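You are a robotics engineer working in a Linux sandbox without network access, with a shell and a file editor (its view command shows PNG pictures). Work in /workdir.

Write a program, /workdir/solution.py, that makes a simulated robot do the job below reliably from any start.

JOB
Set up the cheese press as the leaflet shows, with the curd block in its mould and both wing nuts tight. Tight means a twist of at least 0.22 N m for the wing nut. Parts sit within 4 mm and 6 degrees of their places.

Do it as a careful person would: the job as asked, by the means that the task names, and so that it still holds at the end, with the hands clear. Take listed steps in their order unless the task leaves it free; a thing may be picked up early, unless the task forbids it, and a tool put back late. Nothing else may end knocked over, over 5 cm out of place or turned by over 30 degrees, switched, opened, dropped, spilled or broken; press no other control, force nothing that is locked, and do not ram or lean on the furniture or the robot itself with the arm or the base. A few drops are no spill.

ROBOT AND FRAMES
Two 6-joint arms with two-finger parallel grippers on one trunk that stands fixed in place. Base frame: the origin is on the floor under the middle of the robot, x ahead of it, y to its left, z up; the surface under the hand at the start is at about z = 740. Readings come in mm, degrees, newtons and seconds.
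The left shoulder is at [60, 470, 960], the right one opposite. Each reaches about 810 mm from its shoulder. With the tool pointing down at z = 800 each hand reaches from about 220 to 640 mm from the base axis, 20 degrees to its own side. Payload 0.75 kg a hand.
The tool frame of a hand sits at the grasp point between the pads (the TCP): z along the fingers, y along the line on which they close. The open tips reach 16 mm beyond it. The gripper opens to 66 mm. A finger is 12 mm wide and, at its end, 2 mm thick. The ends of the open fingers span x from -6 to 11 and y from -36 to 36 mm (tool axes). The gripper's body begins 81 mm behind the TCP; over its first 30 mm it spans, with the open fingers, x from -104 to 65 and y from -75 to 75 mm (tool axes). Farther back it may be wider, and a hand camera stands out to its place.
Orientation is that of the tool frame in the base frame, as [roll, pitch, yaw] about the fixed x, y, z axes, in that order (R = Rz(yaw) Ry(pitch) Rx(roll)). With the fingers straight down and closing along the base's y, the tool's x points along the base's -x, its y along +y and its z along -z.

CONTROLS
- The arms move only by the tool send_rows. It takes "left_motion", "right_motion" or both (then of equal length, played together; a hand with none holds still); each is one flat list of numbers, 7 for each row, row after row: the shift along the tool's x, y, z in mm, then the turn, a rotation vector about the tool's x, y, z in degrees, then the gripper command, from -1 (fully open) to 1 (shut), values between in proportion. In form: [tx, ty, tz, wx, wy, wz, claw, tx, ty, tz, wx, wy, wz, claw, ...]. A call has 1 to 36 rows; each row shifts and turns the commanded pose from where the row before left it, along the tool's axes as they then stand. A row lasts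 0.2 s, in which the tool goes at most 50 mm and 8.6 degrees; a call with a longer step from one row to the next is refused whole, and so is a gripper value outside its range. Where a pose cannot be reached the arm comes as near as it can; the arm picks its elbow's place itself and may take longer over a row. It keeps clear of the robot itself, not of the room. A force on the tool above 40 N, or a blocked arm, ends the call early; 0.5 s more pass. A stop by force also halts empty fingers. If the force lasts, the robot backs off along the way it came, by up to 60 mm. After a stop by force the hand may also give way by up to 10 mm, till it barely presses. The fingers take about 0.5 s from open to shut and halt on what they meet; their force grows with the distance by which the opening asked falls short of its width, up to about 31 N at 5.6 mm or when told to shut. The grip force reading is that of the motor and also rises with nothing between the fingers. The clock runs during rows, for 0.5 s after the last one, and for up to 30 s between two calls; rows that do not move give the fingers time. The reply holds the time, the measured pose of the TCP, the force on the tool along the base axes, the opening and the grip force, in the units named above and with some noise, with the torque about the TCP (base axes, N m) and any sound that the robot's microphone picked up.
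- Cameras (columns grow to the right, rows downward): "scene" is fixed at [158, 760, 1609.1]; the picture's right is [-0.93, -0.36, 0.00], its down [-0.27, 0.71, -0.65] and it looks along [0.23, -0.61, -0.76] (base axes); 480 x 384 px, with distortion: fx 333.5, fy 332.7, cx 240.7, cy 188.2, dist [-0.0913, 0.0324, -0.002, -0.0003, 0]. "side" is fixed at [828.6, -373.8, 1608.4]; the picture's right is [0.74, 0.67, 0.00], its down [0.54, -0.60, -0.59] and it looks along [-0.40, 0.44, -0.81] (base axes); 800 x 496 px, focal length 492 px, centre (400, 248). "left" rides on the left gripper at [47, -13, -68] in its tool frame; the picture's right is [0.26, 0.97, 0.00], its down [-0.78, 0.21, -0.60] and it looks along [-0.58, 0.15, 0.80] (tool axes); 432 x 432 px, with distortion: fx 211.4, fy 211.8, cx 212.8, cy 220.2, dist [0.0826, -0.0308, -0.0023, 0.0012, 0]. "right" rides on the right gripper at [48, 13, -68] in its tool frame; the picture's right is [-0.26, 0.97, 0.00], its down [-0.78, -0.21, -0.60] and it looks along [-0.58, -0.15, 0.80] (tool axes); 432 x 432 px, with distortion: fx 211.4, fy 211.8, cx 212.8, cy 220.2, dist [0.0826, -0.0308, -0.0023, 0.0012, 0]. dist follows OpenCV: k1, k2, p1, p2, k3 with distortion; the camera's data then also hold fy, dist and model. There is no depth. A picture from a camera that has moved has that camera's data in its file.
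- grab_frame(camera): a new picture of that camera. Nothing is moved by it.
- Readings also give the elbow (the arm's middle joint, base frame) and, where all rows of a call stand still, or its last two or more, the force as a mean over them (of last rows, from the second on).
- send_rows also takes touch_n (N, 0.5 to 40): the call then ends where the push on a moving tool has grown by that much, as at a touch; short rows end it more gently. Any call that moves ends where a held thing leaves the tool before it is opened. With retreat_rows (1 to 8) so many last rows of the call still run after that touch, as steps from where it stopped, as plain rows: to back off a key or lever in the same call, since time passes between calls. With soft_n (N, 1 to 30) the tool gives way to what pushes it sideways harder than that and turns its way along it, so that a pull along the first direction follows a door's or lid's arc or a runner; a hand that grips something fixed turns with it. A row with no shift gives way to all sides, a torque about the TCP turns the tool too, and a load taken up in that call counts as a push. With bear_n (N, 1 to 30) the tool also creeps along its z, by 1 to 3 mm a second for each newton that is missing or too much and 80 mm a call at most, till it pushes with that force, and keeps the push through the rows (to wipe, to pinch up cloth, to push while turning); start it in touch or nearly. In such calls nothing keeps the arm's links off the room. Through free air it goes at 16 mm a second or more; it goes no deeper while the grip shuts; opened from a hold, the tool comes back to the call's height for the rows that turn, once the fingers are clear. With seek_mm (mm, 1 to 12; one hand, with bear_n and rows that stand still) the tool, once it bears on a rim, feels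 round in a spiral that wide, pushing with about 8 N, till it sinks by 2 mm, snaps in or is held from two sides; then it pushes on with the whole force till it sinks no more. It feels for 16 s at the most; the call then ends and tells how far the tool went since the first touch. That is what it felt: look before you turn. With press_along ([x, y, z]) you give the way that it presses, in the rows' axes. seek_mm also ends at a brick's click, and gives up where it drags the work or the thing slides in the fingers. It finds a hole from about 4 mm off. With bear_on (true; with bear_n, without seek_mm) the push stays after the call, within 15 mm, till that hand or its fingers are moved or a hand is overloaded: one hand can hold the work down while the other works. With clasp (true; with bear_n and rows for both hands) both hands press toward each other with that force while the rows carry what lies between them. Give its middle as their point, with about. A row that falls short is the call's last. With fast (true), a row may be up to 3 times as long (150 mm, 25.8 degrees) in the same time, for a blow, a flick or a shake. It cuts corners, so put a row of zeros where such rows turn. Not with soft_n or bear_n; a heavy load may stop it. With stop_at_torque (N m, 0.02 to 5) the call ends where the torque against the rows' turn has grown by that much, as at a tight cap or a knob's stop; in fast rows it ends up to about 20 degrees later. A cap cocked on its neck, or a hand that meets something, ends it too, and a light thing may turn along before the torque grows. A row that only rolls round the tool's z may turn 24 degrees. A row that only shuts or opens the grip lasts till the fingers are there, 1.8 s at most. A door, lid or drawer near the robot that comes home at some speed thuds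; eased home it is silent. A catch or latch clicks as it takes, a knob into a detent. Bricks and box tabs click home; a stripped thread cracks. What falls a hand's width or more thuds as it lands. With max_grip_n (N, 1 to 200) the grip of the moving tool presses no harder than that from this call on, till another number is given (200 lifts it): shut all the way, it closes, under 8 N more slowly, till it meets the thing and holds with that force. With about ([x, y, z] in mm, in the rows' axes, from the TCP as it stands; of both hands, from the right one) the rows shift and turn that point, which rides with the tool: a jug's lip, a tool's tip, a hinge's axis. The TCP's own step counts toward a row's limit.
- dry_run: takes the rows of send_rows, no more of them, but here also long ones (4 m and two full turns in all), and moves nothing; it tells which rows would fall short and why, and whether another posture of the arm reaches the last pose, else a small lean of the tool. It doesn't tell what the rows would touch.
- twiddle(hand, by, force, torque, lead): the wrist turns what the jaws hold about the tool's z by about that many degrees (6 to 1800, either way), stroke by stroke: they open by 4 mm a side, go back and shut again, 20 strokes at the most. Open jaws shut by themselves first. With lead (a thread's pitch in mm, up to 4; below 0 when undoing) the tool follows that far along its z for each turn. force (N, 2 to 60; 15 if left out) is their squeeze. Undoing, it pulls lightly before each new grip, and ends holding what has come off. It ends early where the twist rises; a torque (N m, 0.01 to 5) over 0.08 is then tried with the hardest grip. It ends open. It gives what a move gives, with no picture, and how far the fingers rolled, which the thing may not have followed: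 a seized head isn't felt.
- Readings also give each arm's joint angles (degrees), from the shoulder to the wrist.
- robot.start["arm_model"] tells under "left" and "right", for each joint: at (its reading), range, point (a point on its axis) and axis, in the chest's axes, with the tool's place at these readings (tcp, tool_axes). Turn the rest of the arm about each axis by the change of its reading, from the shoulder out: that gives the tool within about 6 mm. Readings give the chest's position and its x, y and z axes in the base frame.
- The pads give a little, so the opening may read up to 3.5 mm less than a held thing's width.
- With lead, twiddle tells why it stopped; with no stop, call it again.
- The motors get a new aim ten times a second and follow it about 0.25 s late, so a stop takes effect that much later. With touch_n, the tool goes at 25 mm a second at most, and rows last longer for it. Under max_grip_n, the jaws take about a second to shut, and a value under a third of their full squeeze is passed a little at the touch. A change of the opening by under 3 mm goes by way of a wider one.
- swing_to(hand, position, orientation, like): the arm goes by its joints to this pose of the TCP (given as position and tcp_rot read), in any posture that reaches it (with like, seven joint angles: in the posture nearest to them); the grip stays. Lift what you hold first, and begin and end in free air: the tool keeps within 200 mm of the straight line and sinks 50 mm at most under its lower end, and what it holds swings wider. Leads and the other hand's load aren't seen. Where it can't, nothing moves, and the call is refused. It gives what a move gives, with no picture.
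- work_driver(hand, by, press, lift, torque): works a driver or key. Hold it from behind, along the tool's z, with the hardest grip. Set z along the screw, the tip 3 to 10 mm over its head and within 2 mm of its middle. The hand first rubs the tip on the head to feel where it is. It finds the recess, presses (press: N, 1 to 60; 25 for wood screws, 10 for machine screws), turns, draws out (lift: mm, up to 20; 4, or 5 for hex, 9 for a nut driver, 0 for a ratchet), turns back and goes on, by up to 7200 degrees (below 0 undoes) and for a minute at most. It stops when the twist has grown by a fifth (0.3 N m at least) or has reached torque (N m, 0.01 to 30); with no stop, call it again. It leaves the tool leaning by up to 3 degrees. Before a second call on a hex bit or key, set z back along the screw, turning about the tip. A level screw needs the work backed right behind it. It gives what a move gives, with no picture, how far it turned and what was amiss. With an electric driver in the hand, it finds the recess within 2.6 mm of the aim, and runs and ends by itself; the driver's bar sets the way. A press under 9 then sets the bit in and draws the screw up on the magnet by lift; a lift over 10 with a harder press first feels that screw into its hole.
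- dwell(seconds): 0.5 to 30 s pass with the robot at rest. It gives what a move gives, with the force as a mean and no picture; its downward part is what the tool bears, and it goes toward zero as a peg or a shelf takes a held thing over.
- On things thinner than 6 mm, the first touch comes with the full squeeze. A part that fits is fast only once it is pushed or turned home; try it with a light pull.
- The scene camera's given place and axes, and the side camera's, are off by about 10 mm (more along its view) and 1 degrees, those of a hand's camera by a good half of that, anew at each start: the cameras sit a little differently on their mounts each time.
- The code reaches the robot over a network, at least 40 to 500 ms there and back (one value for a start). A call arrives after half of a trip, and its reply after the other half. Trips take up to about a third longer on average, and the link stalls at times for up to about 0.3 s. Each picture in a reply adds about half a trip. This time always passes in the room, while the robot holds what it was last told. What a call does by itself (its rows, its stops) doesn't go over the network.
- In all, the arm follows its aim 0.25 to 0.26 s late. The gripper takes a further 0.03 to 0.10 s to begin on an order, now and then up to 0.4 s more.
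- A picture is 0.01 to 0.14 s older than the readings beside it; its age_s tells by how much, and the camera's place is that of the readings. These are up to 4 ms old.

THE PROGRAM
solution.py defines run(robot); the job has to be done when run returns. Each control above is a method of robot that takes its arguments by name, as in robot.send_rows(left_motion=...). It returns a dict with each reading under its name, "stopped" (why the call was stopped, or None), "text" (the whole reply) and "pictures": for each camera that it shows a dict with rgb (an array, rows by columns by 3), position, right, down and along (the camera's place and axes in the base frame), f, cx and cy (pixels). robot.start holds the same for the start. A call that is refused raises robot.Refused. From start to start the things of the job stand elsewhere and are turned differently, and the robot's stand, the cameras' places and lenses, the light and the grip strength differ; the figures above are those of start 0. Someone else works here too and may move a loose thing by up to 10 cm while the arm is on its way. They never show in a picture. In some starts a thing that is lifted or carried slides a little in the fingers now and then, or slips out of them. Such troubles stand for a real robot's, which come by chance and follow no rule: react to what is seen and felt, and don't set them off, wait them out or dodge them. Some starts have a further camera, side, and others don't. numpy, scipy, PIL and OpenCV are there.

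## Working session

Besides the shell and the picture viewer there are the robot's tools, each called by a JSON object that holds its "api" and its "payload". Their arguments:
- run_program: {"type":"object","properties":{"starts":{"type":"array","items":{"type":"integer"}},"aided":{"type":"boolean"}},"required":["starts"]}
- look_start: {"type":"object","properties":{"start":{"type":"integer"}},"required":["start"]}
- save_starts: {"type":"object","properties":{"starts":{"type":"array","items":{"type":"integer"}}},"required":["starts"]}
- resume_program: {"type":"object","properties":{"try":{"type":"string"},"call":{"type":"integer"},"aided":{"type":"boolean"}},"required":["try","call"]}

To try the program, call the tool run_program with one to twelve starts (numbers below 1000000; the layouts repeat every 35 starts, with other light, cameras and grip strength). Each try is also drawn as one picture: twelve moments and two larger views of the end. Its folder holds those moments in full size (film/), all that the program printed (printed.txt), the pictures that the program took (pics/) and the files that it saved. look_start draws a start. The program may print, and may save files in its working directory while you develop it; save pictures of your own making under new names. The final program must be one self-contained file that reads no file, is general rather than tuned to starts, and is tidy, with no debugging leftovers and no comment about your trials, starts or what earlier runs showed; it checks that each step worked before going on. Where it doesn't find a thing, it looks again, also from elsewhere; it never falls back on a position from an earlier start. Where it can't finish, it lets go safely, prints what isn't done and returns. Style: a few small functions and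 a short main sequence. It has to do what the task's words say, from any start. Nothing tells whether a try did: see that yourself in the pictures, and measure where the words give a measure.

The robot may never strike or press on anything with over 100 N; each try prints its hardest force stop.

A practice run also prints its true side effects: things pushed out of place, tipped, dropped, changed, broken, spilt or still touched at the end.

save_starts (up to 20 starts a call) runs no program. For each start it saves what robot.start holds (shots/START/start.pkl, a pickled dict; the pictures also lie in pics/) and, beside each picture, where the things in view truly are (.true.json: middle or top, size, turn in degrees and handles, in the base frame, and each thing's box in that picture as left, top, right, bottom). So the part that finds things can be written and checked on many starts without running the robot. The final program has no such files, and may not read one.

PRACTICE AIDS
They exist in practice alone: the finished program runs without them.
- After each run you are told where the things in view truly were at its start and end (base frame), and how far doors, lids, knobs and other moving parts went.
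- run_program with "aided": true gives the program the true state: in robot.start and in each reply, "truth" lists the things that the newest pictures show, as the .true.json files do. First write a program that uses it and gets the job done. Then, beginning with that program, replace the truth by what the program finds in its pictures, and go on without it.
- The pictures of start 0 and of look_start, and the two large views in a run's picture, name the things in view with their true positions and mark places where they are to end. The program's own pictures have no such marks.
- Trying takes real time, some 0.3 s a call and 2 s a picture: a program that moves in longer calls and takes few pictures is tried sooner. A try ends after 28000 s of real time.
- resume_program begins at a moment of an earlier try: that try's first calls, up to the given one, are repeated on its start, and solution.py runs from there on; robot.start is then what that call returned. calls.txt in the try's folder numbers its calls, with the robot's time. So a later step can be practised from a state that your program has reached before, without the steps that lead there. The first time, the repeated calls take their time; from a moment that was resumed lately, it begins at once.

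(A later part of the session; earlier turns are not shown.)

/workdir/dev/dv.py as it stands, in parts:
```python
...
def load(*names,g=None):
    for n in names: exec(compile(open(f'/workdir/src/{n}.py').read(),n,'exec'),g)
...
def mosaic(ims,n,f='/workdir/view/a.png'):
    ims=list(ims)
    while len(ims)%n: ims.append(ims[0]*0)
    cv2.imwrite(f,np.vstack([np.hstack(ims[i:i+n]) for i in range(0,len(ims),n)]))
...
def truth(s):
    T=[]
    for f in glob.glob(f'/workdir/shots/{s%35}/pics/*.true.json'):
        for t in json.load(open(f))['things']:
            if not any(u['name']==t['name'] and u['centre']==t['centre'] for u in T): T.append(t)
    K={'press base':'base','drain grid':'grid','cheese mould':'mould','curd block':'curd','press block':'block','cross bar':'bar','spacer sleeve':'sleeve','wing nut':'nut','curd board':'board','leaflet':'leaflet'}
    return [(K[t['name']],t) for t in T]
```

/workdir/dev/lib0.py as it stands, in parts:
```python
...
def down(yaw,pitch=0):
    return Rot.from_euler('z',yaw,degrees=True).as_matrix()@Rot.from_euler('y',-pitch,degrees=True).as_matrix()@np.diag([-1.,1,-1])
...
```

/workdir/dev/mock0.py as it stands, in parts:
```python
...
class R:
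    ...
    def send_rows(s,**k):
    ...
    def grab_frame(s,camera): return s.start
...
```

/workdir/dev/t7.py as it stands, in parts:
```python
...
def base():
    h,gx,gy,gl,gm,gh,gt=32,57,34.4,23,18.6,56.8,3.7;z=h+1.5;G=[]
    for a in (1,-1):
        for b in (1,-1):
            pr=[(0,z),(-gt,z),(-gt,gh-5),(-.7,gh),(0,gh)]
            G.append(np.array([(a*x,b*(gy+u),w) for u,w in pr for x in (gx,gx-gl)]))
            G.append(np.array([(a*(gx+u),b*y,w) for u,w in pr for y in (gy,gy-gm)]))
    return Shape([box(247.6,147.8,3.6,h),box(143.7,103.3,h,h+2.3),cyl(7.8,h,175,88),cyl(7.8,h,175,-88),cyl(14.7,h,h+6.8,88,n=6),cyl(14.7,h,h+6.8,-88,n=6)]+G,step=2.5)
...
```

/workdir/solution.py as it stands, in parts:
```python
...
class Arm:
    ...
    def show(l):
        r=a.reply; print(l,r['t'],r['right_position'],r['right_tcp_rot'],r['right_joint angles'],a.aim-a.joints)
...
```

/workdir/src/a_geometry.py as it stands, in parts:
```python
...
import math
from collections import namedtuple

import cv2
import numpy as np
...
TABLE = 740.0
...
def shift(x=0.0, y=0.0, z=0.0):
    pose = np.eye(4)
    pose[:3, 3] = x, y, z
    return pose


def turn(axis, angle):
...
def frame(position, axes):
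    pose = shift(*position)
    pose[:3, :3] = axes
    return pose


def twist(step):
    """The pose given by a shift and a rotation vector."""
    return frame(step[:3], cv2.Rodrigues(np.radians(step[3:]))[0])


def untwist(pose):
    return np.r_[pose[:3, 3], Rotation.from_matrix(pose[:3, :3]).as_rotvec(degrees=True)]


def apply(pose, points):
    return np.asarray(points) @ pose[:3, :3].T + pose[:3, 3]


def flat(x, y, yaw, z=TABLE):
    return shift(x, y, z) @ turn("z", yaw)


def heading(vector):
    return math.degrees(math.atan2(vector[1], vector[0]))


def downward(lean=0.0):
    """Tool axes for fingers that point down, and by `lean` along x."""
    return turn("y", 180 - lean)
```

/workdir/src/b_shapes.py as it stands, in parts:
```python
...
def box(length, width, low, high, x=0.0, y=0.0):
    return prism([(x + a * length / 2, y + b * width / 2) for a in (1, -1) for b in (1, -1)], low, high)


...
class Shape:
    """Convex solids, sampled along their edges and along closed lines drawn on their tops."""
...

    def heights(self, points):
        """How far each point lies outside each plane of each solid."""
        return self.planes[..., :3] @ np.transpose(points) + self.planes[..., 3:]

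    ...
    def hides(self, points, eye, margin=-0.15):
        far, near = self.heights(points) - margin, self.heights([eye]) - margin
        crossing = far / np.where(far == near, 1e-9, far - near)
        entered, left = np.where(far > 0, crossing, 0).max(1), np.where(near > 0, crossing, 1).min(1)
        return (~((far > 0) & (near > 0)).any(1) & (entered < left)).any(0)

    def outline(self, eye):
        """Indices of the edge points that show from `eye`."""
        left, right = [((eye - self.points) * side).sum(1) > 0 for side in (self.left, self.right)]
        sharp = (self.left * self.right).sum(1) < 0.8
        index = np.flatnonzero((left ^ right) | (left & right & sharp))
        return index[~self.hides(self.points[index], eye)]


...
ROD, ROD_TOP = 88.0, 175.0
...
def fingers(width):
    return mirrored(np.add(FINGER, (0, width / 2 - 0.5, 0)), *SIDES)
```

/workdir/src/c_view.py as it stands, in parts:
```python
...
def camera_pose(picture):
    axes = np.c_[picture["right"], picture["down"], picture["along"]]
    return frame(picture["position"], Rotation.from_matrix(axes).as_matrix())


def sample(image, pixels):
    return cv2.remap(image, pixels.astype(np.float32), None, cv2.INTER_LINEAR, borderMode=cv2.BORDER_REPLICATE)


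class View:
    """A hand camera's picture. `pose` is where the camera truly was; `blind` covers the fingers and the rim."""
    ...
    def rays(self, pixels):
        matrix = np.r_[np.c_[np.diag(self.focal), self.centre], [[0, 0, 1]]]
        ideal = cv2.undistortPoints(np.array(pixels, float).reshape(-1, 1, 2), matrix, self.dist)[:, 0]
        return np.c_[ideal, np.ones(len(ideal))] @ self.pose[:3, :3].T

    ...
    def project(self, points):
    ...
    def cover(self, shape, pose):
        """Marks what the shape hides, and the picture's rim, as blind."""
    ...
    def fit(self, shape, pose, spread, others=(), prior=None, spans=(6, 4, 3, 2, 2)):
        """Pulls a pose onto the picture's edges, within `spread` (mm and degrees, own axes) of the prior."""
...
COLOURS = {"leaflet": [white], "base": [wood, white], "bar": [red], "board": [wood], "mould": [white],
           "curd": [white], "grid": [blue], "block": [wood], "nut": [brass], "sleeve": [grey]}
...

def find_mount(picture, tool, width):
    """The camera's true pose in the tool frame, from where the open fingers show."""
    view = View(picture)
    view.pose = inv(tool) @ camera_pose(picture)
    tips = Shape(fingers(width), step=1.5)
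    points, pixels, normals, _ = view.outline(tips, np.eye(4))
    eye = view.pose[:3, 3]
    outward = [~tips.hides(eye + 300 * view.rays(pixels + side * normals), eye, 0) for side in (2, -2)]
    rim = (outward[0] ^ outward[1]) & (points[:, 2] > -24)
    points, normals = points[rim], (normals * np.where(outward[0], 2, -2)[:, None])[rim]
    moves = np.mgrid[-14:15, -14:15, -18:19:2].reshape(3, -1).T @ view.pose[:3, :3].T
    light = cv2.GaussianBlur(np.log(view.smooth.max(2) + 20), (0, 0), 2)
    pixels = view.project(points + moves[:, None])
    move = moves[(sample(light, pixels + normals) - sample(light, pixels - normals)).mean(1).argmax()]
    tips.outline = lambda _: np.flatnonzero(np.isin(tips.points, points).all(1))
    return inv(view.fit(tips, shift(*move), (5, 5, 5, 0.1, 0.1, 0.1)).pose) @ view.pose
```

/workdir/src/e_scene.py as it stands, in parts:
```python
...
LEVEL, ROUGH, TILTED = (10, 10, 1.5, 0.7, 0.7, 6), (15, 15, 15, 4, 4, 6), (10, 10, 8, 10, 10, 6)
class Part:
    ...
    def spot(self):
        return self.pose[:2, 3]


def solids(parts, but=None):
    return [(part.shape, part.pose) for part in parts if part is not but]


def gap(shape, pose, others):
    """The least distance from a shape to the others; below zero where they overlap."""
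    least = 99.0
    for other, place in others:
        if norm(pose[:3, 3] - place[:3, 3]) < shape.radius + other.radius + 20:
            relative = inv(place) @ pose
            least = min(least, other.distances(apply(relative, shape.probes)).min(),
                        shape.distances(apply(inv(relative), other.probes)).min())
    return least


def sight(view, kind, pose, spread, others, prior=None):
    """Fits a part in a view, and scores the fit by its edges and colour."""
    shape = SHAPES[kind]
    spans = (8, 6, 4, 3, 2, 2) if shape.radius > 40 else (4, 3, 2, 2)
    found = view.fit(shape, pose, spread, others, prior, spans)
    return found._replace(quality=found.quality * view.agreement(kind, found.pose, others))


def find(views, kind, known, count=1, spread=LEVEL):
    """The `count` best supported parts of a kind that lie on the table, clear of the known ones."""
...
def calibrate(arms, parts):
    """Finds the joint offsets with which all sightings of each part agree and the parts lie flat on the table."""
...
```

View /workdir/start0/pics/000_scene.png

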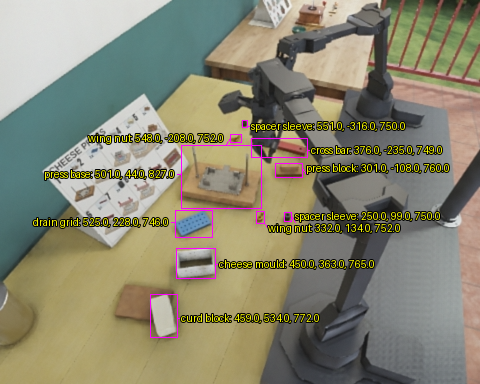

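View /workdir/start0/pics/000_side.png

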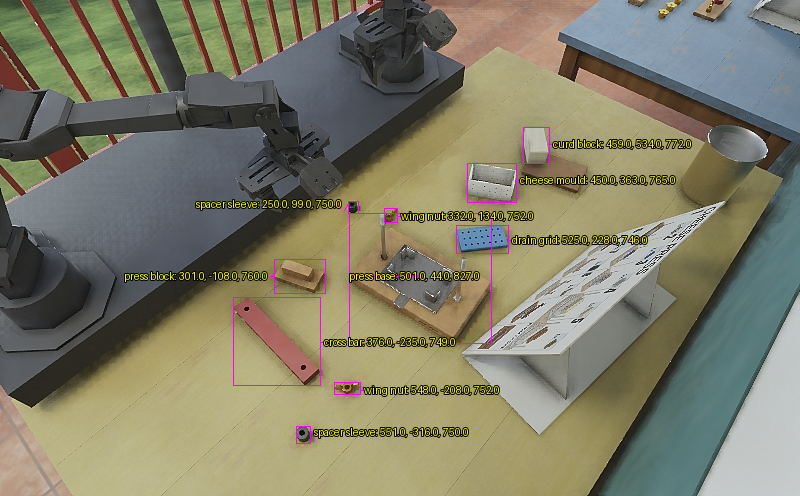

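```bash
cd /workdir; python3 - <<'E'
import pickle
s=pickle.load(open('shots/0/start.pkl','rb'))
m=s['arm_model']['right']; print(m['range'],m['at']); print([k for k in s])
E
git init -q 2>/dev/null; printf 'runs\nshots\nview\npics\nstart0\n*.pkl\n__pycache__\n' > .gitignore
sed -i '/least_squares/d' src/a_geometry.py
python3 - <<'E'
import re
p='/workdir/src/a_geometry.py'; s=open(p).read()
s=s.replace('''def downward(lean=0.0):''','''def line(start, end, pace=40.0):
    """Poses from `start` straight to `end`, at most `pace` mm apart."""
    change = untwist(inv(start) @ end)
    count = math.ceil(max(norm(change[:3]) / pace, norm(change[3:]) / 7, 0.01))
    return [start @ twist(change * (i + 1) / count) for i in range(count)]


def downward(lean=0.0):''')
open(p,'w').write(s)
p='/workdir/src/c_view.py'; s=open(p).read()
a=s.index('def find_mount')
s=s[:a]+'''def find_mount(picture, nominal, width):
    """The camera's true pose in the tool frame, from where the open fingers show."""
    view, tips = View(picture), Shape(fingers(width), step=1.5)
    view.pose, eye = nominal, nominal[:3, 3]
    points, pixels, normals, _ = view.outline(tips, np.eye(4))
    outward = [~tips.hides(eye + 300 * view.rays(pixels + side * normals), eye, 0) for side in (2, -2)]
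    rim = (outward[0] ^ outward[1]) & (points[:, 2] > -24)
    points, normals = points[rim], (normals * np.where(outward[0], 2, -2)[:, None])[rim]
    moves = np.mgrid[-14:15, -14:15, -18:19:2].reshape(3, -1).T @ nominal[:3, :3].T
    light = cv2.GaussianBlur(np.log(view.smooth.max(2) + 20), (0, 0), 2)
    pixels = view.project(points + moves[:, None])
    move = moves[(sample(light, pixels + normals) - sample(light, pixels - normals)).mean(1).argmax()]
    tips.keep(np.isin(tips.points, points).all(1))
    return inv(view.fit(tips, shift(*move), (5, 5, 5, 0.1, 0.1, 0.1)).pose) @ nominal
'''
open(p,'w').write(s)
p='/workdir/src/b_shapes.py'; s=open(p).read()
s=s.replace('''    def heights(self, points):''','''    def keep(self, chosen):
        self.points, self.tangents, self.left, self.right = (
            values[chosen] for values in (self.points, self.tangents, self.left, self.right))

    def heights(self, points):''')
s+='''

@lru_cache(None)
def hand(width):
    """The fingers at an opening, with the gripper's body, its cameras and the wrist."""
    return Shape(fingers(width) + [box(75, 150, -135, -81, -3), box(70, 46, -140, -83, -69),
                                   box(39, 76, -105, -58, 47.5), box(90, 90, -240, -135)], step=5)
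'''
open(p,'w').write(s)
p='/workdir/src/a_geometry.py'; s=open(p).read()
s=s.replace('from collections import namedtuple\n','from collections import namedtuple\nfrom functools import lru_cache\n')
open(p,'w').write(s)
E
cat > src/d_arm.py <<'E'

# ---------------------------------------------------------------- the arms

OPEN, CRUISE = 66.0, 990.0
FRICTION = np.array([0.12, 0.78, 0.43, 0.2, 0.2, 0.15])
LOWEST, HIGHEST = np.array([[-120, -150, 9, -150, 18, -172], [120, -9.5, 150, 150, 122, 172]])


class Arm:
    """`joints` are as read and `offset` makes them true. The motors' `aim` leads them by `sag` and by friction."""

    def __init__(self, robot, side):
        self.robot, self.side, self.sign = robot, side, 1 if side == "left" else -1
        model = robot.start["arm_model"][side]
        chest = frame(robot.start["chest position"], np.transpose(robot.start["chest axes"]))
        points = apply(chest, [model["point"][1], model["point"][3], model["point"][5], model["tcp"]])
        self.shoulder, self.links = points[0], norm(np.diff(points, axis=0), axis=1)
        self.offset, self.sag, self.way = np.zeros((3, 6))
        self.opening = OPEN
        self.read(robot.start)
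        self.aim = self.joints
        picture = robot.start["pictures"][side]
        self.nominal = inv(self.pose) @ camera_pose(picture)
        self.mount = find_mount(picture, self.nominal, self.width)

    def forward(self, q):
        upper, fore, last = self.links
        return (shift(*self.shoulder) @ turn("z", q[0]) @ turn("y", q[1]) @ shift(upper) @ turn("y", q[2]) @ shift(fore)
                @ turn("x", q[3]) @ turn("y", q[4]) @ turn("x", q[5]) @ shift(last) @ turn("y", 90))

    def inverse(self, pose):
        upper, fore, last = self.links
        x, y, z = pose[:3, 3] - last * pose[:3, 2] - self.shoulder
        span = math.hypot(x, y, z)
        bend = math.acos(min((span ** 2 - upper ** 2 - fore ** 2) / (2 * upper * fore), 1))
        pitch = -math.asin(z / span) - math.atan2(fore * math.sin(bend), upper + fore * math.cos(bend))
        arm = np.degrees([math.atan2(y, x), pitch, bend])
        m = (turn("z", arm[0]) @ turn("y", arm[1] + arm[2])).T @ pose @ turn("y", -90)
        return np.r_[arm, np.degrees([math.atan2(m[1, 0], -m[2, 0]), math.acos(m[0, 0]), math.atan2(m[0, 1], m[0, 2])])]

    def true_pose(self, joints):
        return self.forward(joints + self.offset)

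    @property
    def pose(self):
        return self.true_pose(self.joints)

    def solve(self, pose):
        return self.inverse(pose) - self.offset

    def slack(self, pose):
        """Degrees between the joints at this pose and the nearest limit; below zero if it is out of reach."""
        joints = self.solve(pose)
        return min((joints - LOWEST).min(), (HIGHEST - joints).min())

    def bearing(self, spot):
        return heading(spot[:2] - self.shoulder[:2])

    def read(self, reply):
        self.reply, self.width = reply, reply[self.side + "_grip_width"]
        axes = Rotation.from_euler("xyz", reply[self.side + "_tcp_rot"], degrees=True).as_matrix()
        self.joints = self.inverse(frame(reply[self.side + "_position"], axes))

    def steps(self, aim, count):
        poses = [self.forward(q) for q in np.linspace(self.aim, aim, count + 1)]
        return np.array([untwist(inv(a) @ b) for a, b in zip(poses, poses[1:])])

    def send(self, aims, **options):
        """Plays the joint aims as rows. False if the robot stopped early."""
        rows = []
        for aim in aims:
            steps = self.steps(aim, 6)
            count = math.ceil(6 * max(norm(steps[:, :3], axis=1).max() / 44, norm(steps[:, 3:], axis=1).max() / 7.8, 0.01))
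            rows += [[*step, 1 - 2 * self.opening / OPEN] for step in self.steps(aim, count).tolist()]
            self.aim = aim
        for i in range(0, len(rows), 36):
            self.read(self.robot.send_rows(**{self.side + "_motion": sum(rows[i:i + 36], [])}, **options))
            if self.reply["stopped"]:
                self.aim, self.way = self.joints, np.zeros(6)
                return False
        return True

    def follow(self, poses, free=True, **options):
        """Goes through true poses, leading each joint against its friction. In free air it learns the sag."""
        aims, last = [], self.joints
        for joints in map(self.solve, poses):
            self.way = np.where(abs(joints - last) > 0.03, np.sign(joints - last), self.way)
            aims.append(joints + self.sag + FRICTION * self.way)
            last = joints
        arrived = self.send(aims, **options)
        if arrived and free:
            self.sag = np.clip(self.sag + 0.8 * (last - self.joints), -2.5, 2.5)
        return arrived

    def move(self, pose, pace=40.0, free=True, **options):
        return self.follow(line(self.pose, pose, pace), free, **options)

    def settle(self, pose, tolerance=1.0):
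        for _ in range(8):
            if norm(self.pose[:3, 3] - pose[:3, 3]) < tolerance:
                break
            self.move(pose)

    def above(self, pose):
        """The pose raised to cruising height, and drawn in as far as the reach asks for."""
        pose = shift(z=max(CRUISE - pose[2, 3], 0)) @ pose
        inward = apply(turn("z", self.bearing(pose[:2, 3])), (-10, 0, 0))
        while self.inverse(pose)[2] < 20:
            pose = shift(*inward) @ pose
        return pose

    def travel(self, pose):
        """Up, across at cruising height, and down."""
        up, over = self.above(self.pose), self.above(pose)
        return self.follow(line(self.pose, up) + [over] + line(over, pose))

    def park(self):
        self.travel(flat(260, 480 * self.sign, 0, 1020) @ downward())

    def grip(self, opening, **options):
        self.opening = opening
        self.send([self.aim], **options)

    def look(self):
        picture = self.robot.grab_frame(camera=self.side)["pictures"][self.side]
        view = View(picture)
        view.pose = self.mount
        view.cover(hand(round(self.width)), np.eye(4))
        self.joints = self.inverse(camera_pose(picture) @ inv(self.nominal))
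        view.arm, view.joints, view.pose = self, self.joints, self.pose @ self.mount
        return view
E
git rm -q --cached src/d_arm0.py 2>/dev/null; mv src/d_arm0.py dev/d_arm0.py
python3 - <<'E'
p='/workdir/src/d_arm.py'; s=open(p).read()
s=s.replace("view.cover(hand(round(self.width)), np.eye(4))","view.cover(Shape(fingers(self.width), step=50), np.eye(4))")
open(p,'w').write(s)
E
cat > dev/x_common.py <<'E'

# ---- dev helpers
import pickle,os,time
np.set_printoptions(suppress=True,linewidth=200,precision=1)
LOOKOUTS=((290,450,15,0),(300,220,0,-10),(280,40,-10,0),(420,60,-45,10),(460,200,0,0),(480,400,-15,-10))
def survey(robot):
    A=[Arm(robot,s) for s in ('left','right')]; V=[]
    key='/tmp/sv_%s.pkl'%'_'.join('%.0f'%v for v in robot.start['left_position']+robot.start['right_position'])
    for a in A: a.park()
    if os.path.exists(key):
        offs,P=pickle.load(open(key,'rb'))
        for a,o in zip(A,offs): a.offset=o
        return A,[Part(k,p) for k,p in P]
    for a in A:
        for x,y,yaw,lean in LOOKOUTS:
            a.travel(flat(x,y*a.sign,yaw*a.sign,995)@downward(lean)); V.append(a.look())
        a.park()
    for spread,kinds in ((ROUGH,('leaflet','base','bar','mould','board','grid','block')),(LEVEL,COLOURS)):
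        parts=[]
        for kind in kinds: parts+=find(V,kind,parts,2 if kind in('nut','sleeve') else 1,spread)
        calibrate(A,parts)
        for v in V: v.pose=v.arm.true_pose(v.joints)@v.arm.mount
    pickle.dump(([a.offset for a in A],[(p.kind,p.pose) for p in parts]),open(key,'wb'))
    return A,parts
def desc(T): return '(%.1f,%.1f,%.1f|%.1f t%.1f)'%(*T[:3,3],heading(T[:,0]),np.degrees(np.arccos(abs(T[2,2]))))
def relook(a,p,parts,spread=LEVEL):
    v=a.look(); s=sight(v,p.kind,p.pose,spread,solids(parts,p)); print(' see',p.kind,desc(p.pose),'->',desc(s.pose),'q%.2f sh%.2f'%(s.quality,s.share)); 
    if s.quality>.2: p.pose=s.pose
    return v
def st(a,l,goal=None):
    r=a.reply; print(l,'t%.0f'%r['t'],desc(a.pose),'err',None if goal is None else a.pose[:3,3]-goal[:3,3],'F',np.array(r[a.side+'_wrist_force']),'w',a.width,r['stopped'] or '')
E
cat > dev/build.sh <<'E'
#!/bin/bash
# build.sh [extra files...] -> solution.py
cd /workdir; cat src/a_geometry.py src/b_shapes.py src/c_view.py src/d_arm.py src/e_scene.py "$@" > solution.py; python3 -c "import ast;ast.parse(open('solution.py').read())"
E
chmod +x dev/build.sh
cat > dev/e3.py <<'E'
def rod_pose(a,spot,yaw,lean): return flat(*spot[:2],yaw,850)@downward(lean)@shift(-4,0,-3)
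def drag(a,base,parts,end,goal,lean,spin):
    rod=apply(base.pose,(end*ROD,0,0)); yaw=a.bearing(rod)
    G=rod_pose(a,rod,yaw,lean); print('slack',a.slack(G),'gap',gap(hand(40),G,solids(parts)))
    a.grip(40); H=shift(z=85)@G@shift(z=-10); a.travel(H); st(a,'hover',H); relook(a,base,parts)
    rod=apply(base.pose,(end*ROD,0,0)); G=rod_pose(a,rod,yaw,lean); a.move(G); st(a,'down',G); a.settle(G); st(a,'settled',G)
    a.grip(0); st(a,'grip',G); a.look()
    for k in (.33,.66,1):
        P=rod_pose(a,rod[:2]+k*(np.array(goal)-rod[:2]),yaw+k*spin,lean); a.move(P,10,free=False); st(a,'drag',P)
    a.look(); a.grip(40); st(a,'open',P); a.move(shift(z=85)@a.pose)
    v=a.look(); f=find([v],'base',[]); 
    if f: base.pose=f[0].pose
    print('base',desc(base.pose),[(t['centre'],t['yaw']) for t in a.robot.grab_frame(camera='scene')['truth'] if t['name']=='press base'])
def run(robot):
    (L,R),parts=survey(robot); P={p.kind:p for p in parts}; base=P['base']; print([(p.kind,desc(p.pose)) for p in parts])
    end=-1 if base.pose[0,0]>0 else 1
    drag(L,base,parts,end,(335,20),25,0)
    L.park(); end=1 if base.pose[0,0]>0 else -1
    drag(R,base,parts,end,(470,-90),35,-20)
    R.park()
E
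dev/build.sh dev/x_common.py dev/e3.py
```

```text
[[-175.0, 175.0], [-104.0, 70.0], [0.0, 0.0], [2.0, 178.0], [-175.0, 175.0], [-105.0, 126.0], [-175.0, 175.0]] [53.61, 23.98, 0.0, 66.65, -0.1, 90.34, 53.3]
['stopped', 'text', 't', 'left_position', 'left_tcp_rot', 'left_wrist_force', 'left_wrist_torque', 'left_grip_width', 'left_grasp_force', 'left_joint angles', 'left_elbow', 'right_position', 'right_tcp_rot', 'right_wrist_force', 'right_wrist_torque', 'right_grip_width', 'right_grasp_force', 'right_joint angles', 'right_elbow', 'chest position', 'chest axes', 'pictures', 'arm_model']
```

{"api": "run_program", "payload": {"starts": [0], "aided": true}}

```text
start 0: the program ran to its end; ended at 127 s after 67 calls; force stops 0; side effects: none; picture: runs/010_start0/film.png
truly, at the start (base frame, mm): press base middle [501.0, 44.0, 827.0], turned 8.0 degrees; drain grid middle [525.0, 228.0, 746.0], turned -131.0 degrees; cheese mould middle [450.0, 363.0, 765.0], turned 28.0 degrees; curd block middle [459.0, 534.0, 772.0], turned 130.0 degrees; press block middle [301.0, -108.0, 760.0], turned -159.0 degrees; cross bar middle [376.0, -235.0, 749.0], turned -2.0 degrees; spacer sleeve middle [551.0, -316.0, 750.0], turned 72.0 degrees; spacer sleeve middle [250.0, 99.0, 750.0], turned -51.0 degrees; wing nut middle [332.0, 134.0, 752.0], turned -102.0 degrees; wing nut middle [548.0, -208.0, 752.0], turned 49.0 degrees
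truly, at the end (base frame, mm): press base middle [455.0, 46.0, 827.0], turned 6.0 degrees; drain grid middle [525.0, 228.0, 746.0], turned -131.0 degrees; cheese mould middle [450.0, 363.0, 765.0], turned 28.0 degrees; curd block middle [459.0, 534.0, 772.0], turned 130.0 degrees; press block middle [301.0, -108.0, 760.0], turned -159.0 degrees; cross bar middle [376.0, -235.0, 749.0], turned -2.0 degrees; spacer sleeve middle [551.0, -316.0, 750.0], turned 72.0 degrees; spacer sleeve middle [250.0, 99.0, 750.0], turned -51.0 degrees; wing nut middle [332.0, 134.0, 752.0], turned -102.0 degrees; wing nut middle [548.0, -208.0, 752.0], turned 49.0 degrees; curd board middle [533.0, 516.0, 746.0], turned -76.0 degrees
[('leaflet', '(786.0,183.6,740.9|-97.5 t1.5)'), ('base', '(503.6,48.8,740.1|8.1 t0.1)'), ('bar', '(379.7,-230.5,739.9|-1.7 t0.0)'), ('board', '(530.0,520.3,739.9|14.9 t0.1)'), ('mould', '(448.6,366.7,740.1|28.6 t0.1)'), ('curd', '(456.6,539.4,749.7|130.8 t2.1)'), ('grid', '(526.5,232.5,739.8|50.0 t0.1)'), ('block', '(305.0,-103.4,740.0|21.4 t0.1)'), ('nut', '(551.9,-203.9,740.0|48.1 t0.0)'), ('nut', '(333.7,136.4,740.0|78.7 t0.0)'), ('sleeve', '(252.4,101.3,740.1|4.9 t0.0)')]
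slack 18.229429261560917 gap 14.381473148925352
hover t75 (408.0,33.2,947.1|128.9 t24.1) err [-7.2 -4.6 -1.4] F [-0.6 -1.6  2. ] w 40.0 
 see base (503.6,48.8,740.1|8.1 t0.1) -> (502.9,49.8,741.3|8.3 t0.5) q0.52 sh0.83
down t77 (417.0,36.5,854.4|129.6 t24.8) err [-0.3  1.3 -0. ] F [-0.2 -0.6  1.1] w 40.0 
settled t78 (418.3,35.3,854.3|129.0 t25.3) err [ 0.9  0.1 -0.1] F [-2.3  2.8  1. ] w 40.0 
grip t79 (417.1,33.9,854.7|128.9 t25.4) err [-0.3 -1.4  0.3] F [-4.1  6.3  2.3] w 7.8 
drag t81 (408.8,41.4,854.7|131.2 t25.3) err [18.1 11.8  0.3] F [11.9 -7.9 -4. ] w 7.8 
drag t83 (395.9,44.0,854.8|133.1 t25.4) err [32.  20.   0.4] F [11.9 -1.9 -2.3] w 7.8 
drag t85 (372.0,39.7,854.9|133.1 t25.5) err [35.5 21.5  0.5] F [11.2 -2.1 -4.6] w 7.8 
open t87 (356.8,30.2,854.5|130.9 t25.5) err [20.3 12.   0. ] F [ 6.9 -0.2 -2.4] w 41.0 
base (457.1,50.2,741.1|6.6 t0.4) [([455.0, 46.0, 827.0], 6.0)]
slack -8.773044336287303 gap 14.567421982458956
hover t100 (522.3,56.1,928.5|-132.3 t33.5) err [-19.4  -1.1 -19.4] F [-0.3 -1.2  0.3] w 40.2 
 see base (457.1,50.2,741.1|6.6 t0.4) -> (461.3,52.3,740.5|3.7 t0.4) q0.06 sh0.28
down t102 (530.8,58.9,897.5|-132.1 t33.9) err [-14.8  -2.6  42.7] F [-1.1 -2.5  0.6] w 40.2 
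settled t111 (533.6,48.7,870.7|-132.4 t31.6) err [-11.9 -12.7  15.9] F [-1.7 -3.2 -0.9] w 40.2 
grip t112 (533.3,48.6,871.0|-132.4 t31.6) err [-12.2 -12.8  16.2] F [-0.8  0.6 -0.5] w 0.0 
drag t114 (512.8,4.0,876.7|-138.3 t31.5) err [-8.3 -7.8 21.9] F [ 4.2  5.6 -2.1] w 0.0 
drag t116 (489.8,-41.3,884.7|-144.9 t32.4) err [-6.8 -3.3 29.9] F [ 3.6  4.9 -0.7] w 0.0 
drag t118 (466.1,-93.1,889.0|-152.2 t32.7) err [-5.3 -3.9 34.3] F [ 3.3  3.7 -1.1] w 0.0 
open t120 (466.1,-93.6,889.3|-152.1 t32.7) err [-5.2 -4.4 34.5] F [ 2.6  3.6 -1.7] w 40.1 
base (459.3,48.2,740.8|9.3 t0.2) [([455.0, 46.0, 827.0], 6.0)]
```

```bash
cd /workdir; ls src dev runs | tr '\n' ' '; cat > dev/e3.py <<'E'
def rod_pose(a,spot,yaw,lean): return flat(*spot[:2],yaw,850)@downward(lean)@shift(-4,0,-3)
def drag(a,base,parts,end,goal,lean,spin):
    rod=apply(base.pose,(end*ROD,0,0)); yaw=a.bearing(rod)
    G=rod_pose(a,rod,yaw,lean); print('slack',a.slack(G),'gap',gap(hand(40),G,solids(parts)))
    a.grip(40); H=shift(z=85)@G@shift(z=-10); a.travel(H); st(a,'hover',H); relook(a,base,parts)
    rod=apply(base.pose,(end*ROD,0,0)); G=rod_pose(a,rod,yaw,lean); a.move(G); a.settle(G); st(a,'settled',G)
    a.grip(0); st(a,'grip',G); a.look(); lead=np.zeros(3); last=G
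    for k in (.2,.4,.6,.8,1,1,1):
        P=rod_pose(a,rod[:2]+k*(np.array(goal)-rod[:2]),yaw+k*spin,lean); nxt=shift(*lead)@P
        a.follow(line(last,nxt,10),free=False); last=nxt; st(a,'drag',P); lead+=.7*(P[:3,3]-a.pose[:3,3])
    a.move(a.pose,free=False); st(a,'relax',P)
    a.look(); a.grip(40); st(a,'open',P); a.move(shift(z=85)@a.pose)
    v=a.look(); f=find([v],'base',[]); 
    if f: base.pose=f[0].pose
    print('base',desc(base.pose),[(t['centre'],t['yaw']) for t in a.robot.grab_frame(camera='scene')['truth'] if t['name']=='press base'])
def run(robot):
    (L,R),parts=survey(robot); P={p.kind:p for p in parts}; base=P['base']
    end=-1 if base.pose[0,0]>0 else 1
    drag(L,base,parts,end,(310,20),25,0)
    L.park(); end=1 if base.pose[0,0]>0 else -1
    drag(R,base,parts,end,(450,-85),45,-20)
    R.park()
E
dev/build.sh dev/x_common.py dev/e3.py
```

```text
dev: basefit.pkl basefit2.pkl build.sh crop.py d_arm0.py dv.py e1.py e2.py e3.py kin0.py lib0.py mock0.py montage.py mount.pkl mount2.pkl obs0.pkl pics.py sv12.pkl sv16.pkl sv18.pkl sv19.pkl sv20.pkl sv29.pkl sv4.pkl sv7.pkl t1.py t2.py t3.py t4.py t5.py t6.py t7.py t8.py truth.py u1.py u2.py u3.py u4.py vis0.py x_common.py  runs: 003_start0 004_start0 005_start0 006_start0 008_start12 008_start16 008_start18 008_start19 008_start20 008_start29 008_start4 008_start7 009_start16 010_start0  src: a_geometry.py b_shapes.py c_view.py d_arm.py e_scene.py 
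```

{"api": "run_program", "payload": {"starts": [0], "aided": true}}

```text
start 0: the program ran to its end; ended at 87 s after 58 calls; force stops 3, the hardest at 48 N; side effects: none; picture: runs/011_start0/film.png
truly, at the start (base frame, mm): press base middle [501.0, 44.0, 827.0], turned 8.0 degrees; drain grid middle [525.0, 228.0, 746.0], turned -131.0 degrees; cheese mould middle [450.0, 363.0, 765.0], turned 28.0 degrees; curd block middle [459.0, 534.0, 772.0], turned 130.0 degrees; press block middle [301.0, -108.0, 760.0], turned -159.0 degrees; cross bar middle [376.0, -235.0, 749.0], turned -2.0 degrees; spacer sleeve middle [551.0, -316.0, 750.0], turned 72.0 degrees; spacer sleeve middle [250.0, 99.0, 750.0], turned -51.0 degrees; wing nut middle [332.0, 134.0, 752.0], turned -102.0 degrees; wing nut middle [548.0, -208.0, 752.0], turned 49.0 degrees
truly, at the end (base frame, mm): press base middle [309.0, -25.0, 827.0], turned -11.0 degrees; drain grid middle [525.0, 228.0, 746.0], turned -131.0 degrees; cheese mould middle [450.0, 363.0, 765.0], turned 28.0 degrees; curd block middle [459.0, 534.0, 772.0], turned 130.0 degrees; press block middle [293.0, -132.0, 760.0], turned -179.0 degrees; cross bar middle [376.0, -235.0, 749.0], turned -2.0 degrees; spacer sleeve middle [551.0, -316.0, 750.0], turned 72.0 degrees; spacer sleeve middle [250.0, 99.0, 750.0], turned -51.0 degrees; wing nut middle [332.0, 134.0, 752.0], turned -102.0 degrees; wing nut middle [548.0, -208.0, 752.0], turned 49.0 degrees; curd board middle [533.0, 516.0, 746.0], turned -76.0 degrees
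 [10.4 -7.7 -0.1] w 7.6 
drag t28 (398.6,42.8,857.2|133.0 t25.9) err [23.5 14.5  2.8] F [11.8 -2.   0.1] w 7.6 
drag t30 (366.7,31.1,856.7|133.7 t26.3) err [12.8  6.2  2.3] F [12.4 -3.2  0.7] w 7.7 
drag t32 (332.4,18.1,856.4|133.1 t26.3) err [-0.3 -3.4  1.9] F [10.3 -3.2 -0.3] w 7.7 
drag t33 (312.7,15.7,856.4|133.2 t26.3) err [ 1.2 -2.5  2. ] F [ 8.8 -1.9  0.5] w 7.6 
drag t34 (311.8,15.5,856.2|132.9 t26.7) err [ 0.3 -2.7  1.8] F [ 9.2  2.2 11.1] w 7.6 
drag t35 (311.6,15.5,856.2|132.7 t27.0) err [ 0.1 -2.7  1.8] F [11.2  0.5 10.5] w 7.6 
relax t36 (311.3,15.8,856.3|132.9 t27.2) err [-0.2 -2.4  1.9] F [ 3.  -5.  -0.2] w 7.6 
open t38 (310.2,16.5,855.4|132.4 t27.0) err [-1.2 -1.7  1. ] F [ 0.  -2.2 -0.4] w 39.9 
base (503.2,49.6,741.1|8.3 t0.5) [([398.0, 29.0, 827.0], 11.0)]
slack -8.773044336287303 gap 14.888215486327788
hover t51 (567.0,55.3,934.4|-134.4 t43.2) err [-18.7  -2.5 -12.6] F [1.3 2.6 0.2] w 40.0 
 see base (503.2,49.6,741.1|8.3 t0.5) -> (499.2,57.7,742.1|1.5 t0.6) q-0.05 sh0.16
settled t62 (584.6,57.0,866.7|-139.9 t45.6) err [-6.2 -5.8 11.8] F [ 0.4  2.4 10. ] w 40.0 
grip t63 (584.8,57.9,867.0|-138.9 t45.5) err [-5.9 -4.9 12.1] F [ 2.6  3.3 11.1] w 0.0 
drag t65 (577.0,23.9,870.9|-146.5 t45.7) err [14.2 -9.4 15.9] F [11.6 10.1  8.5] w 0.0 
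drag t67 (561.8,-15.7,867.6|-152.8 t46.8) err [ 27.1 -19.6  12.7] F [18.6 10.1  9. ] w 0.0 
drag t69 (536.2,-44.8,868.7|-161.2 t48.2) err [ 29.5 -19.1  13.7] F [18.8  4.5 11.5] w 0.0 
drag t71 (501.3,-61.2,868.4|-171.0 t50.0) err [22.6 -6.  13.4] F [23.5  6.3 16.8] w 0.0 
drag t73 (485.2,-81.3,867.6|-179.6 t50.8) err [34.6  3.4 12.7] F [-1.7 -2.5  1.1] w 0.0 stopped in row 5 (right hand): the arm was blocked (hand on something outside); the commanded pose is now the measured one
drag t75 (479.9,-85.8,862.6|168.9 t51.7) err [29.3 -1.1  7.6] F [-0.2 -0.6  0.6] w 0.0 stopped in row 5 (right hand): the force on the tool passed its limit at 47 N (the readings are from after the stop); the commanded pose is now the measured one
drag t76 (475.4,-92.9,858.8|162.3 t52.5) err [24.8 -8.2  3.8] F [-0.6 -1.6  1.5] w 0.0 stopped in row 5 (right hand): the force on the tool passed its limit at 48 N (the readings are from after the stop); the commanded pose is now the measured one
relax t77 (486.7,-93.9,856.3|164.4 t53.5) err [36.1 -9.2  1.3] F [-1.4 -3.1  0.6] w 0.0 
open t79 (487.2,-93.9,856.4|164.8 t53.5) err [36.6 -9.2  1.4] F [-3.1 -4.2  1.1] w 39.8 
base (503.2,49.6,741.1|8.3 t0.5) [([309.0, -25.0, 827.0], -11.0)]
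```

```bash
cd /workdir
ls runs/011_start0/film | tail -3; python3 - <<'E'
import sys; sys.path.insert(0,'dev')
from dv import *
import json
ims=[]
for s in (0,3,8):
    st=pickle.load(open(f'shots/{s}/start.pkl','rb'))
    if 'side' not in st['pictures']: print(s,'no side'); continue
    p=st['pictures']['side']; v=View(p); v.pose=camera_pose(p); im=p['rgb'][...,::-1].copy()
    for x,z,c in ((200,740,(0,255,0)),(200,830,(0,0,255)),(150,740,(255,255,0)),(150,830,(255,0,255))):
        for u in v.project(np.array([(x,y,z) for y in range(-700,701,20)],float)): cv2.circle(im,tuple(u.round().astype(int).tolist()),1,c,-1)
    ims.append(im[:, :620])
mosaic(ims[:2],2)
E
```

```text
09_73s.png
10_82s.png
11_87s.png
```

View /workdir/view/a.png

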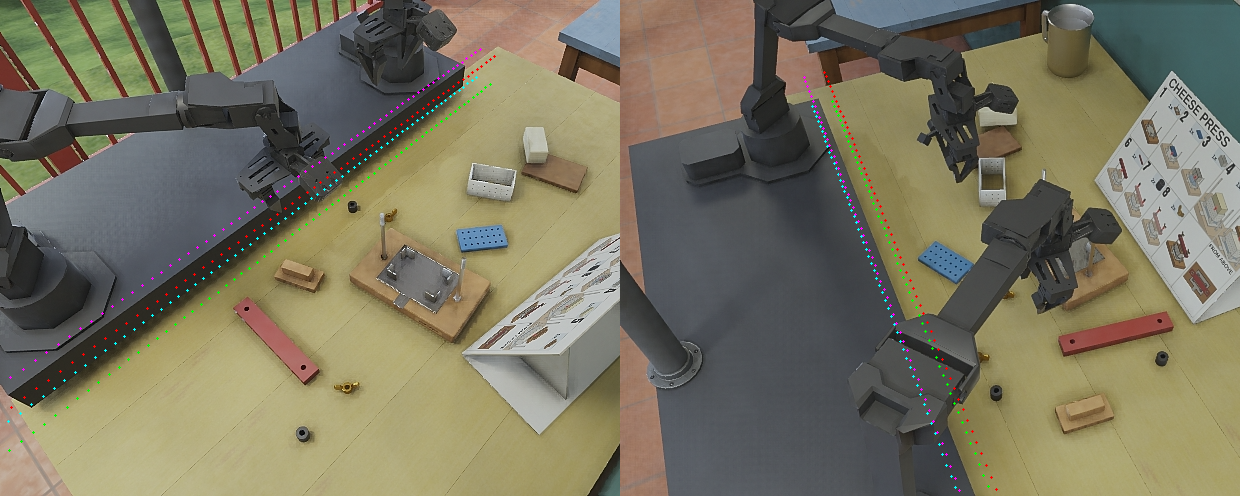

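```bash
cd /workdir; cat > src/f_plan.py <<'E'

# ---------------------------------------------------------------- planning

STATION = flat(337, -47, 128)
PLATFORM = Shape([box(60, 1300, 0, 92, 145)], step=40), shift(z=TABLE)
BACK = shift(z=-50)
Fit = namedtuple("Fit", "width height offset seat entry")
FITS = {"grid": Fit(58, 10, 28, 33, 57), "mould": Fit(58, 36, 28, 45, 57), "curd": Fit(46, 36, 20, 45, 95),
        "block": Fit(22, 29, 14, 85, 95), "bar": Fit(36, 11, 0, 125, ROD_TOP),
        "sleeve": Fit(22, 12, 0, 143, ROD_TOP), "nut": Fit(18, 9.5, 0, 163, ROD_TOP)}
Carry = namedtuple("Carry", "cost arm hold opening goal")
Tow = namedtuple("Tow", "cost arm tools track")


def symmetries(kind):
    return [turn("z", yaw) for yaw in range(0, 360, 30 if kind == "sleeve" else 180)]


@lru_cache(None)
def holds(kind):
    """Costs and tool poses, in a part's own frame, for the ways to hold it; the plainest first."""
    fit = FITS[kind]
    ways = product(symmetries(kind), {0, *np.linspace(-fit.offset, fit.offset, 7)}, range(-40, 51, 10),
                   (0, 10, -10) if fit.height > 20 else (0,))
    return sorted([((lean / 25) ** 2 + (offset / 25) ** 2 + abs(roll) / 2,
                    shift(offset, 0, fit.height) @ yaw @ turn("x", roll) @ downward(lean) @ shift(-3, 0, -8))
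                   for yaw, offset, lean, roll in ways], key=lambda way: way[0])


def strain(arm, tool, opening, others):
    """The cost of having the hand at a pose: it grows near joint limits and obstacles, and is infinite beyond them."""
    slack = min(arm.slack(tool), arm.slack(tool @ BACK) + 2)
    if slack < 2 or apply(tool, hand(opening).corners)[:, 2].min() < TABLE - 2:
        return math.inf
    room = min(gap(hand(opening), pose, others + [PLATFORM]) for pose in (tool, tool @ BACK))
    return math.inf if room < 2.5 else max(10 - slack, 0) ** 2 / 25 + max(12 - room, 0) ** 2 / 25


def pickups(arms, part, others):
    """The ways in which a hand can take the part, roughly the best first."""
    width = FITS[part.kind].width
    for (cost, hold), arm in product(holds(part.kind), arms):
        tool = part.pose @ hold
        if arm.slack(tool) > 2:
            extra, opening = min((strain(arm, tool, opening, others) + penalty, opening)
                                 for opening, penalty in {min(width + 12, OPEN): 1, min(width + 26, OPEN): 0}.items())
            if extra < math.inf and gap(hand(opening), tool, [(part.shape, part.pose)]) > 1:
                yield Carry(cost + extra, arm, hold, opening, None)


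def plan_seating(arms, part, seat, others):
    """The best way to carry a part straight to its seat, or None."""
    best = Carry(math.inf, *[None] * 4)
    for pickup in pickups(arms, part, others):
        if pickup.cost > best.cost + 2:
            break
        if part.kind == "nut" and pickup.hold[2, 2] > -0.999:
            continue
        for goal in [seat @ yaw for yaw in symmetries("sleeve" if part.kind == "nut" else part.kind)]:
            hover = shift(z=FITS[part.kind].entry - FITS[part.kind].seat + 15) @ goal @ pickup.hold
            cost = pickup.cost + abs(pickup.arm.solve(hover)[5]) / 200
            if cost < best.cost and pickup.arm.slack(hover) > 2:
                cost += strain(pickup.arm, release_pose(part.kind, goal) @ pickup.hold, loosened(part.kind), others)
                best = min(best, pickup._replace(cost=cost, goal=goal), key=lambda way: way.cost)
    return best if best.arm else None


def release_pose(kind, seat):
    """The curd is let go with the fingertips just above the mould's rim."""
    return shift(z=24 * (kind == "curd")) @ seat


def loosened(kind):
    return min(FITS[kind].width + 10, OPEN)


def plan_shift(arms, part, taker, others, taboo):
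    """The best way to set a part down in a free place that suits the arm `taker`, or None."""
    ways = sorted(islice(pickups(arms, part, others), 16), key=lambda way: way.cost)[:8]
    goals = []
    for x, y, yaw in product(range(240, 561, 30), range(-520, 581, 30), (0, 45, -45, 90)):
        goal = flat(x, y, taker.bearing(np.array([x, y])) + yaw)
        reach = norm(goal[:2, 3] - taker.shoulder[:2])
        goals.append((max(reach - 470, 300 - reach, 0) / 25 + norm(goal[:2, 3] - part.spot) / 150 + abs(yaw) / 90, goal))
    best = Carry(math.inf, *[None] * 4)
    for price, goal in sorted(goals, key=lambda pair: pair[0]) if ways else ():
        if price + ways[0].cost > best.cost:
            break
        options = [(way, goal @ yaw) for way in ways for yaw in symmetries(part.kind)
                   if way.arm.slack(goal @ yaw @ way.hold) > 5]
        room = options and gap(part.shape, goal, others + taboo + [PLATFORM])
        for way, place in options if options and room > 20 else ():
            cost = price + way.cost + max(50 - room, 0) / 10 + abs(way.arm.solve(place @ way.hold)[5]) / 200
            if cost < best.cost:
                cost += strain(way.arm, place @ way.hold, way.opening, others)
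                best = min(best, way._replace(cost=cost, goal=place), key=lambda way: way.cost)
    return best if best.arm else None


def rods(pose):
    return apply(pose, [(ROD, 0, 0), (-ROD, 0, 0)])[:, :2]


def plan_tow(arms, front, rear, goal, swing):
    """Pulls the rod at `front` to the goal, straight or swinging round the other rod, which trails behind."""
    a, b = complex(*front - rear), complex(*goal - rear)
    spots = [rear + (z.real, z.imag) for z in (a * (b / a) ** k if swing else a + (b - a) * k for k in np.linspace(0, 1, 13))]
    track = []
    for spot in spots:
        rear = spot + (rear - spot) * 2 * ROD / norm(rear - spot)
        track.append(flat(*(spot + rear) / 2, heading(spot - rear)))
    for lean, arm in product((25, 30, 35, 40, 45), arms):
        tools = [flat(*spot, arm.bearing(spot), TABLE + 110) @ downward(lean) @ shift(-3) for spot in spots]
        if min(min(arm.slack(tool), arm.slack(shift(z=85) @ tool)) for tool in tools) > 8:
            return Tow(lean / 10 + norm(goal - front) / 100, arm, tools, track)
    return Tow(50, None, None, track)


def plan_tows(arms, base, others):
    """The one or two pulls that bring the base to the station with the least in their way."""
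    plans = []
    for (front, rear), (near, far) in product(permutations(rods(base.pose)), permutations(rods(STATION))):
        tows = [plan_tow(arms, front, rear, near, norm(rear - far) < 30)]
        held, trailed = rods(tows[0].track[-1])
        if norm(trailed - far) > 12:
            tows.append(plan_tow(arms, trailed, held, far, True))
        track = [(base.shape, pose) for tow in tows for pose in tow.track[2::2]]
        blocking = [part for part in others if gap(part.shape, part.pose, track) < 18]
        cost = sum(tow.cost for tow in tows) + sum(3 if part.kind in FITS else 30 for part in blocking)
        cost += 30 * (min(apply(pose, base.shape.corners)[:, 0].min() for _, pose in track) < 185)
        if tows[0].arm and norm(front - near) > 8:
            plans.append((cost, tows[0], track, [part for part in blocking if part.kind in FITS]))
    return min(plans, key=lambda plan: plan[0])[1:]
E
sed -i 's/^from functools import lru_cache/from functools import lru_cache\nfrom itertools import islice, permutations, product/' src/a_geometry.py
python3 - <<'E'
p='/workdir/src/e_scene.py'; s=open(p).read()
s=s.replace("other.radius + 20:","other.radius + 50:")
open(p,'w').write(s)
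E
cat > dev/p1.py <<'E'
# offline planning on the true layouts
import sys; sys.path.insert(0,'dev')
from dv import *
load('d_arm','e_scene','f_plan',g=globals())
find_mount=lambda p,n,w:n
def world(s):
    class R: start=pickle.load(open(f'shots/{s}/start.pkl','rb'))
    A=[Arm(R,h) for h in ('left','right')]; parts=[]
    for k,t in truth(s):
        z=t['centre'][2]-20 if k=='curd' else TABLE
        parts.append(Part(k,flat(*t['centre'][:2],t['yaw']+90*(k=='board'),z)))
    return A,parts
def D(c): 
    h=c.hold; return f"{c.arm.side[0]}{np.degrees(np.arccos(-h[2,2])):.0f}/{c.cost:.1f}"
def sim(s):
    A,parts=world(s); base=[p for p in parts if p.kind=='base'][0]; out=[]
    near=lambda p:min(A,key=lambda a:norm(a.shoulder[:2]-p.spot))
    for i in range(12):
        if min(norm(rods(base.pose)[::k]-rods(STATION),axis=1).max() for k in (1,-1))<13: break
        tow,track,blk=plan_tows(A,base,[p for p in parts if p is not base])
        for p in blk:
            c=plan_shift(A,p,near(p),solids(parts,p),track)
            if c: out.append(f'{p.kind}>{D(c)}@{c.goal[0,3]:.0f},{c.goal[1,3]:.0f}'); p.pose=c.goal
            else: out.append(f'**{p.kind} STUCK')
        base.pose=tow.track[-1]; out.append(f'TOW{tow.arm.side[0]}{tow.cost:.1f}')
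    base.pose=STATION
    for kind,x in (('grid',0),('mould',0),('curd',0),('block',0),('bar',0),('sleeve',-ROD),('sleeve',ROD),('nut',-ROD),('nut',ROD)):
        seat=base.pose@shift(x,0,FITS[kind].seat); loose=[p for p in parts if p.kind==kind and p.seat is None]
        if kind=='grid':
            cu=[p for p in parts if p.kind=='curd'][0]
            if loose and gap(cu.shape,cu.pose,solids(loose))<3:
                c=plan_shift(A,cu,A[0],solids(parts,cu),[])
                if c: cu.pose=c.goal; out.append('curd>'+D(c))
                else: out.append('**curd STUCK')
        if not loose: out.append('no '+kind); continue
        for i in range(4):
            W=[(c,p) for p in loose for c in [plan_seating(A,p,seat,solids(parts,p))] if c]
            if W: c,p=min(W,key=lambda w:w[0].cost); out.append(f'{kind}={D(c)}'); break
            tk=A[1] if x<0 else None
            p=min(loose,key=lambda p:norm((tk or near(p)).shoulder[:2]-p.spot)); c=plan_shift(A,p,tk or near(p),solids(parts,p),[])
            if not c: out.append(f'**{kind} FAR'); break
            p.pose=c.goal; out.append(f'{kind}>{D(c)}@{c.goal[0,3]:.0f},{c.goal[1,3]:.0f}')
        p.pose=p.seat=seat
    return ' '.join(out)
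if __name__=='__main__':
    for s in map(int,sys.argv[1:]): t=time.time(); print(s,sim(s),f'[{time.time()-t:.0f}s]',flush=True)
E
export OMP_NUM_THREADS=1 OPENBLAS_NUM_THREADS=1; timeout 500 python3 dev/p1.py 0 1 2 3
```

```text
0 block>r0/1.8@360,-370 nut>l0/0.6@390,200 TOWl5.6 TOWl2.9 grid>l0/1.6@300,290 grid>l0/0.0@300,290 grid>l0/0.0@300,290 grid>l0/0.0@300,290 mould=l10/0.5 curd=l0/3.1 block=r0/0.4 bar=r10/1.1 sleeve=r0/1.7 sleeve=l20/3.4 nut=r0/3.3 nut=l0/3.3 [13s]
1 mould>l0/0.8@330,230 nut>r0/2.6@270,-220 nut>r0/1.8@420,-340 TOWr3.5 TOWl4.7 grid>l10/2.2@510,530 grid>l0/0.0@510,530 grid>l0/0.0@510,530 grid>l0/0.0@510,530 mould=l10/0.6 curd=l0/3.1 block=r0/0.4 bar=r0/0.4 sleeve=r0/1.7 sleeve=r20/3.4 nut=r0/3.3 nut=r0/3.3 [11s]
2 bar>r0/1.9@360,-460 sleeve>r0/1.2@270,-220 TOWr3.5 TOWl4.3 grid>l0/1.8@510,500 grid>l0/0.0@510,500 grid>l0/0.0@510,500 grid>l0/0.0@510,500 mould=l10/0.5 curd=l0/3.1 block=r0/0.4 bar=r0/0.4 sleeve=r0/1.7 sleeve=r10/2.4 nut=r0/3.3 **nut FAR [15s]
3 grid>l0/1.1@300,260 bar>r0/1.6@510,-430 nut>r0/1.9@450,-220 nut>r0/1.9@300,-280 TOWl5.1 TOWr3.7 grid>l0/0.0@300,260 grid>l0/0.0@300,260 grid>l0/0.0@300,260 grid>l0/0.0@300,260 mould=l10/0.5 curd=l0/3.1 block=r0/0.4 bar=r0/0.4 sleeve=r0/1.7 sleeve=r0/1.7 nut=r0/3.3 nut=r0/3.3 [16s]
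```

```bash
cd /workdir; cat > dev/e4.py <<'E'
def run(robot):
    (L,R),parts=survey(robot); V=[]
    R.travel(flat(330,-50,0,985)@downward()); L.travel(flat(330,110,-90,1040)@downward(45)); v=L.look(); V.append((v.rgb,v.pose,R.pose))
    R.travel(flat(330,-50,90,985)@downward()); v=L.look(); V.append((v.rgb,v.pose,R.pose))
    R.travel(flat(330,-50,-90,985)@downward()); v=L.look(); V.append((v.rgb,v.pose,R.pose))
    pickle.dump((V,robot.start['pictures']['left']),open('v.pkl','wb'))
E
dev/build.sh dev/x_common.py dev/e4.py
```

```text
(no output)
```

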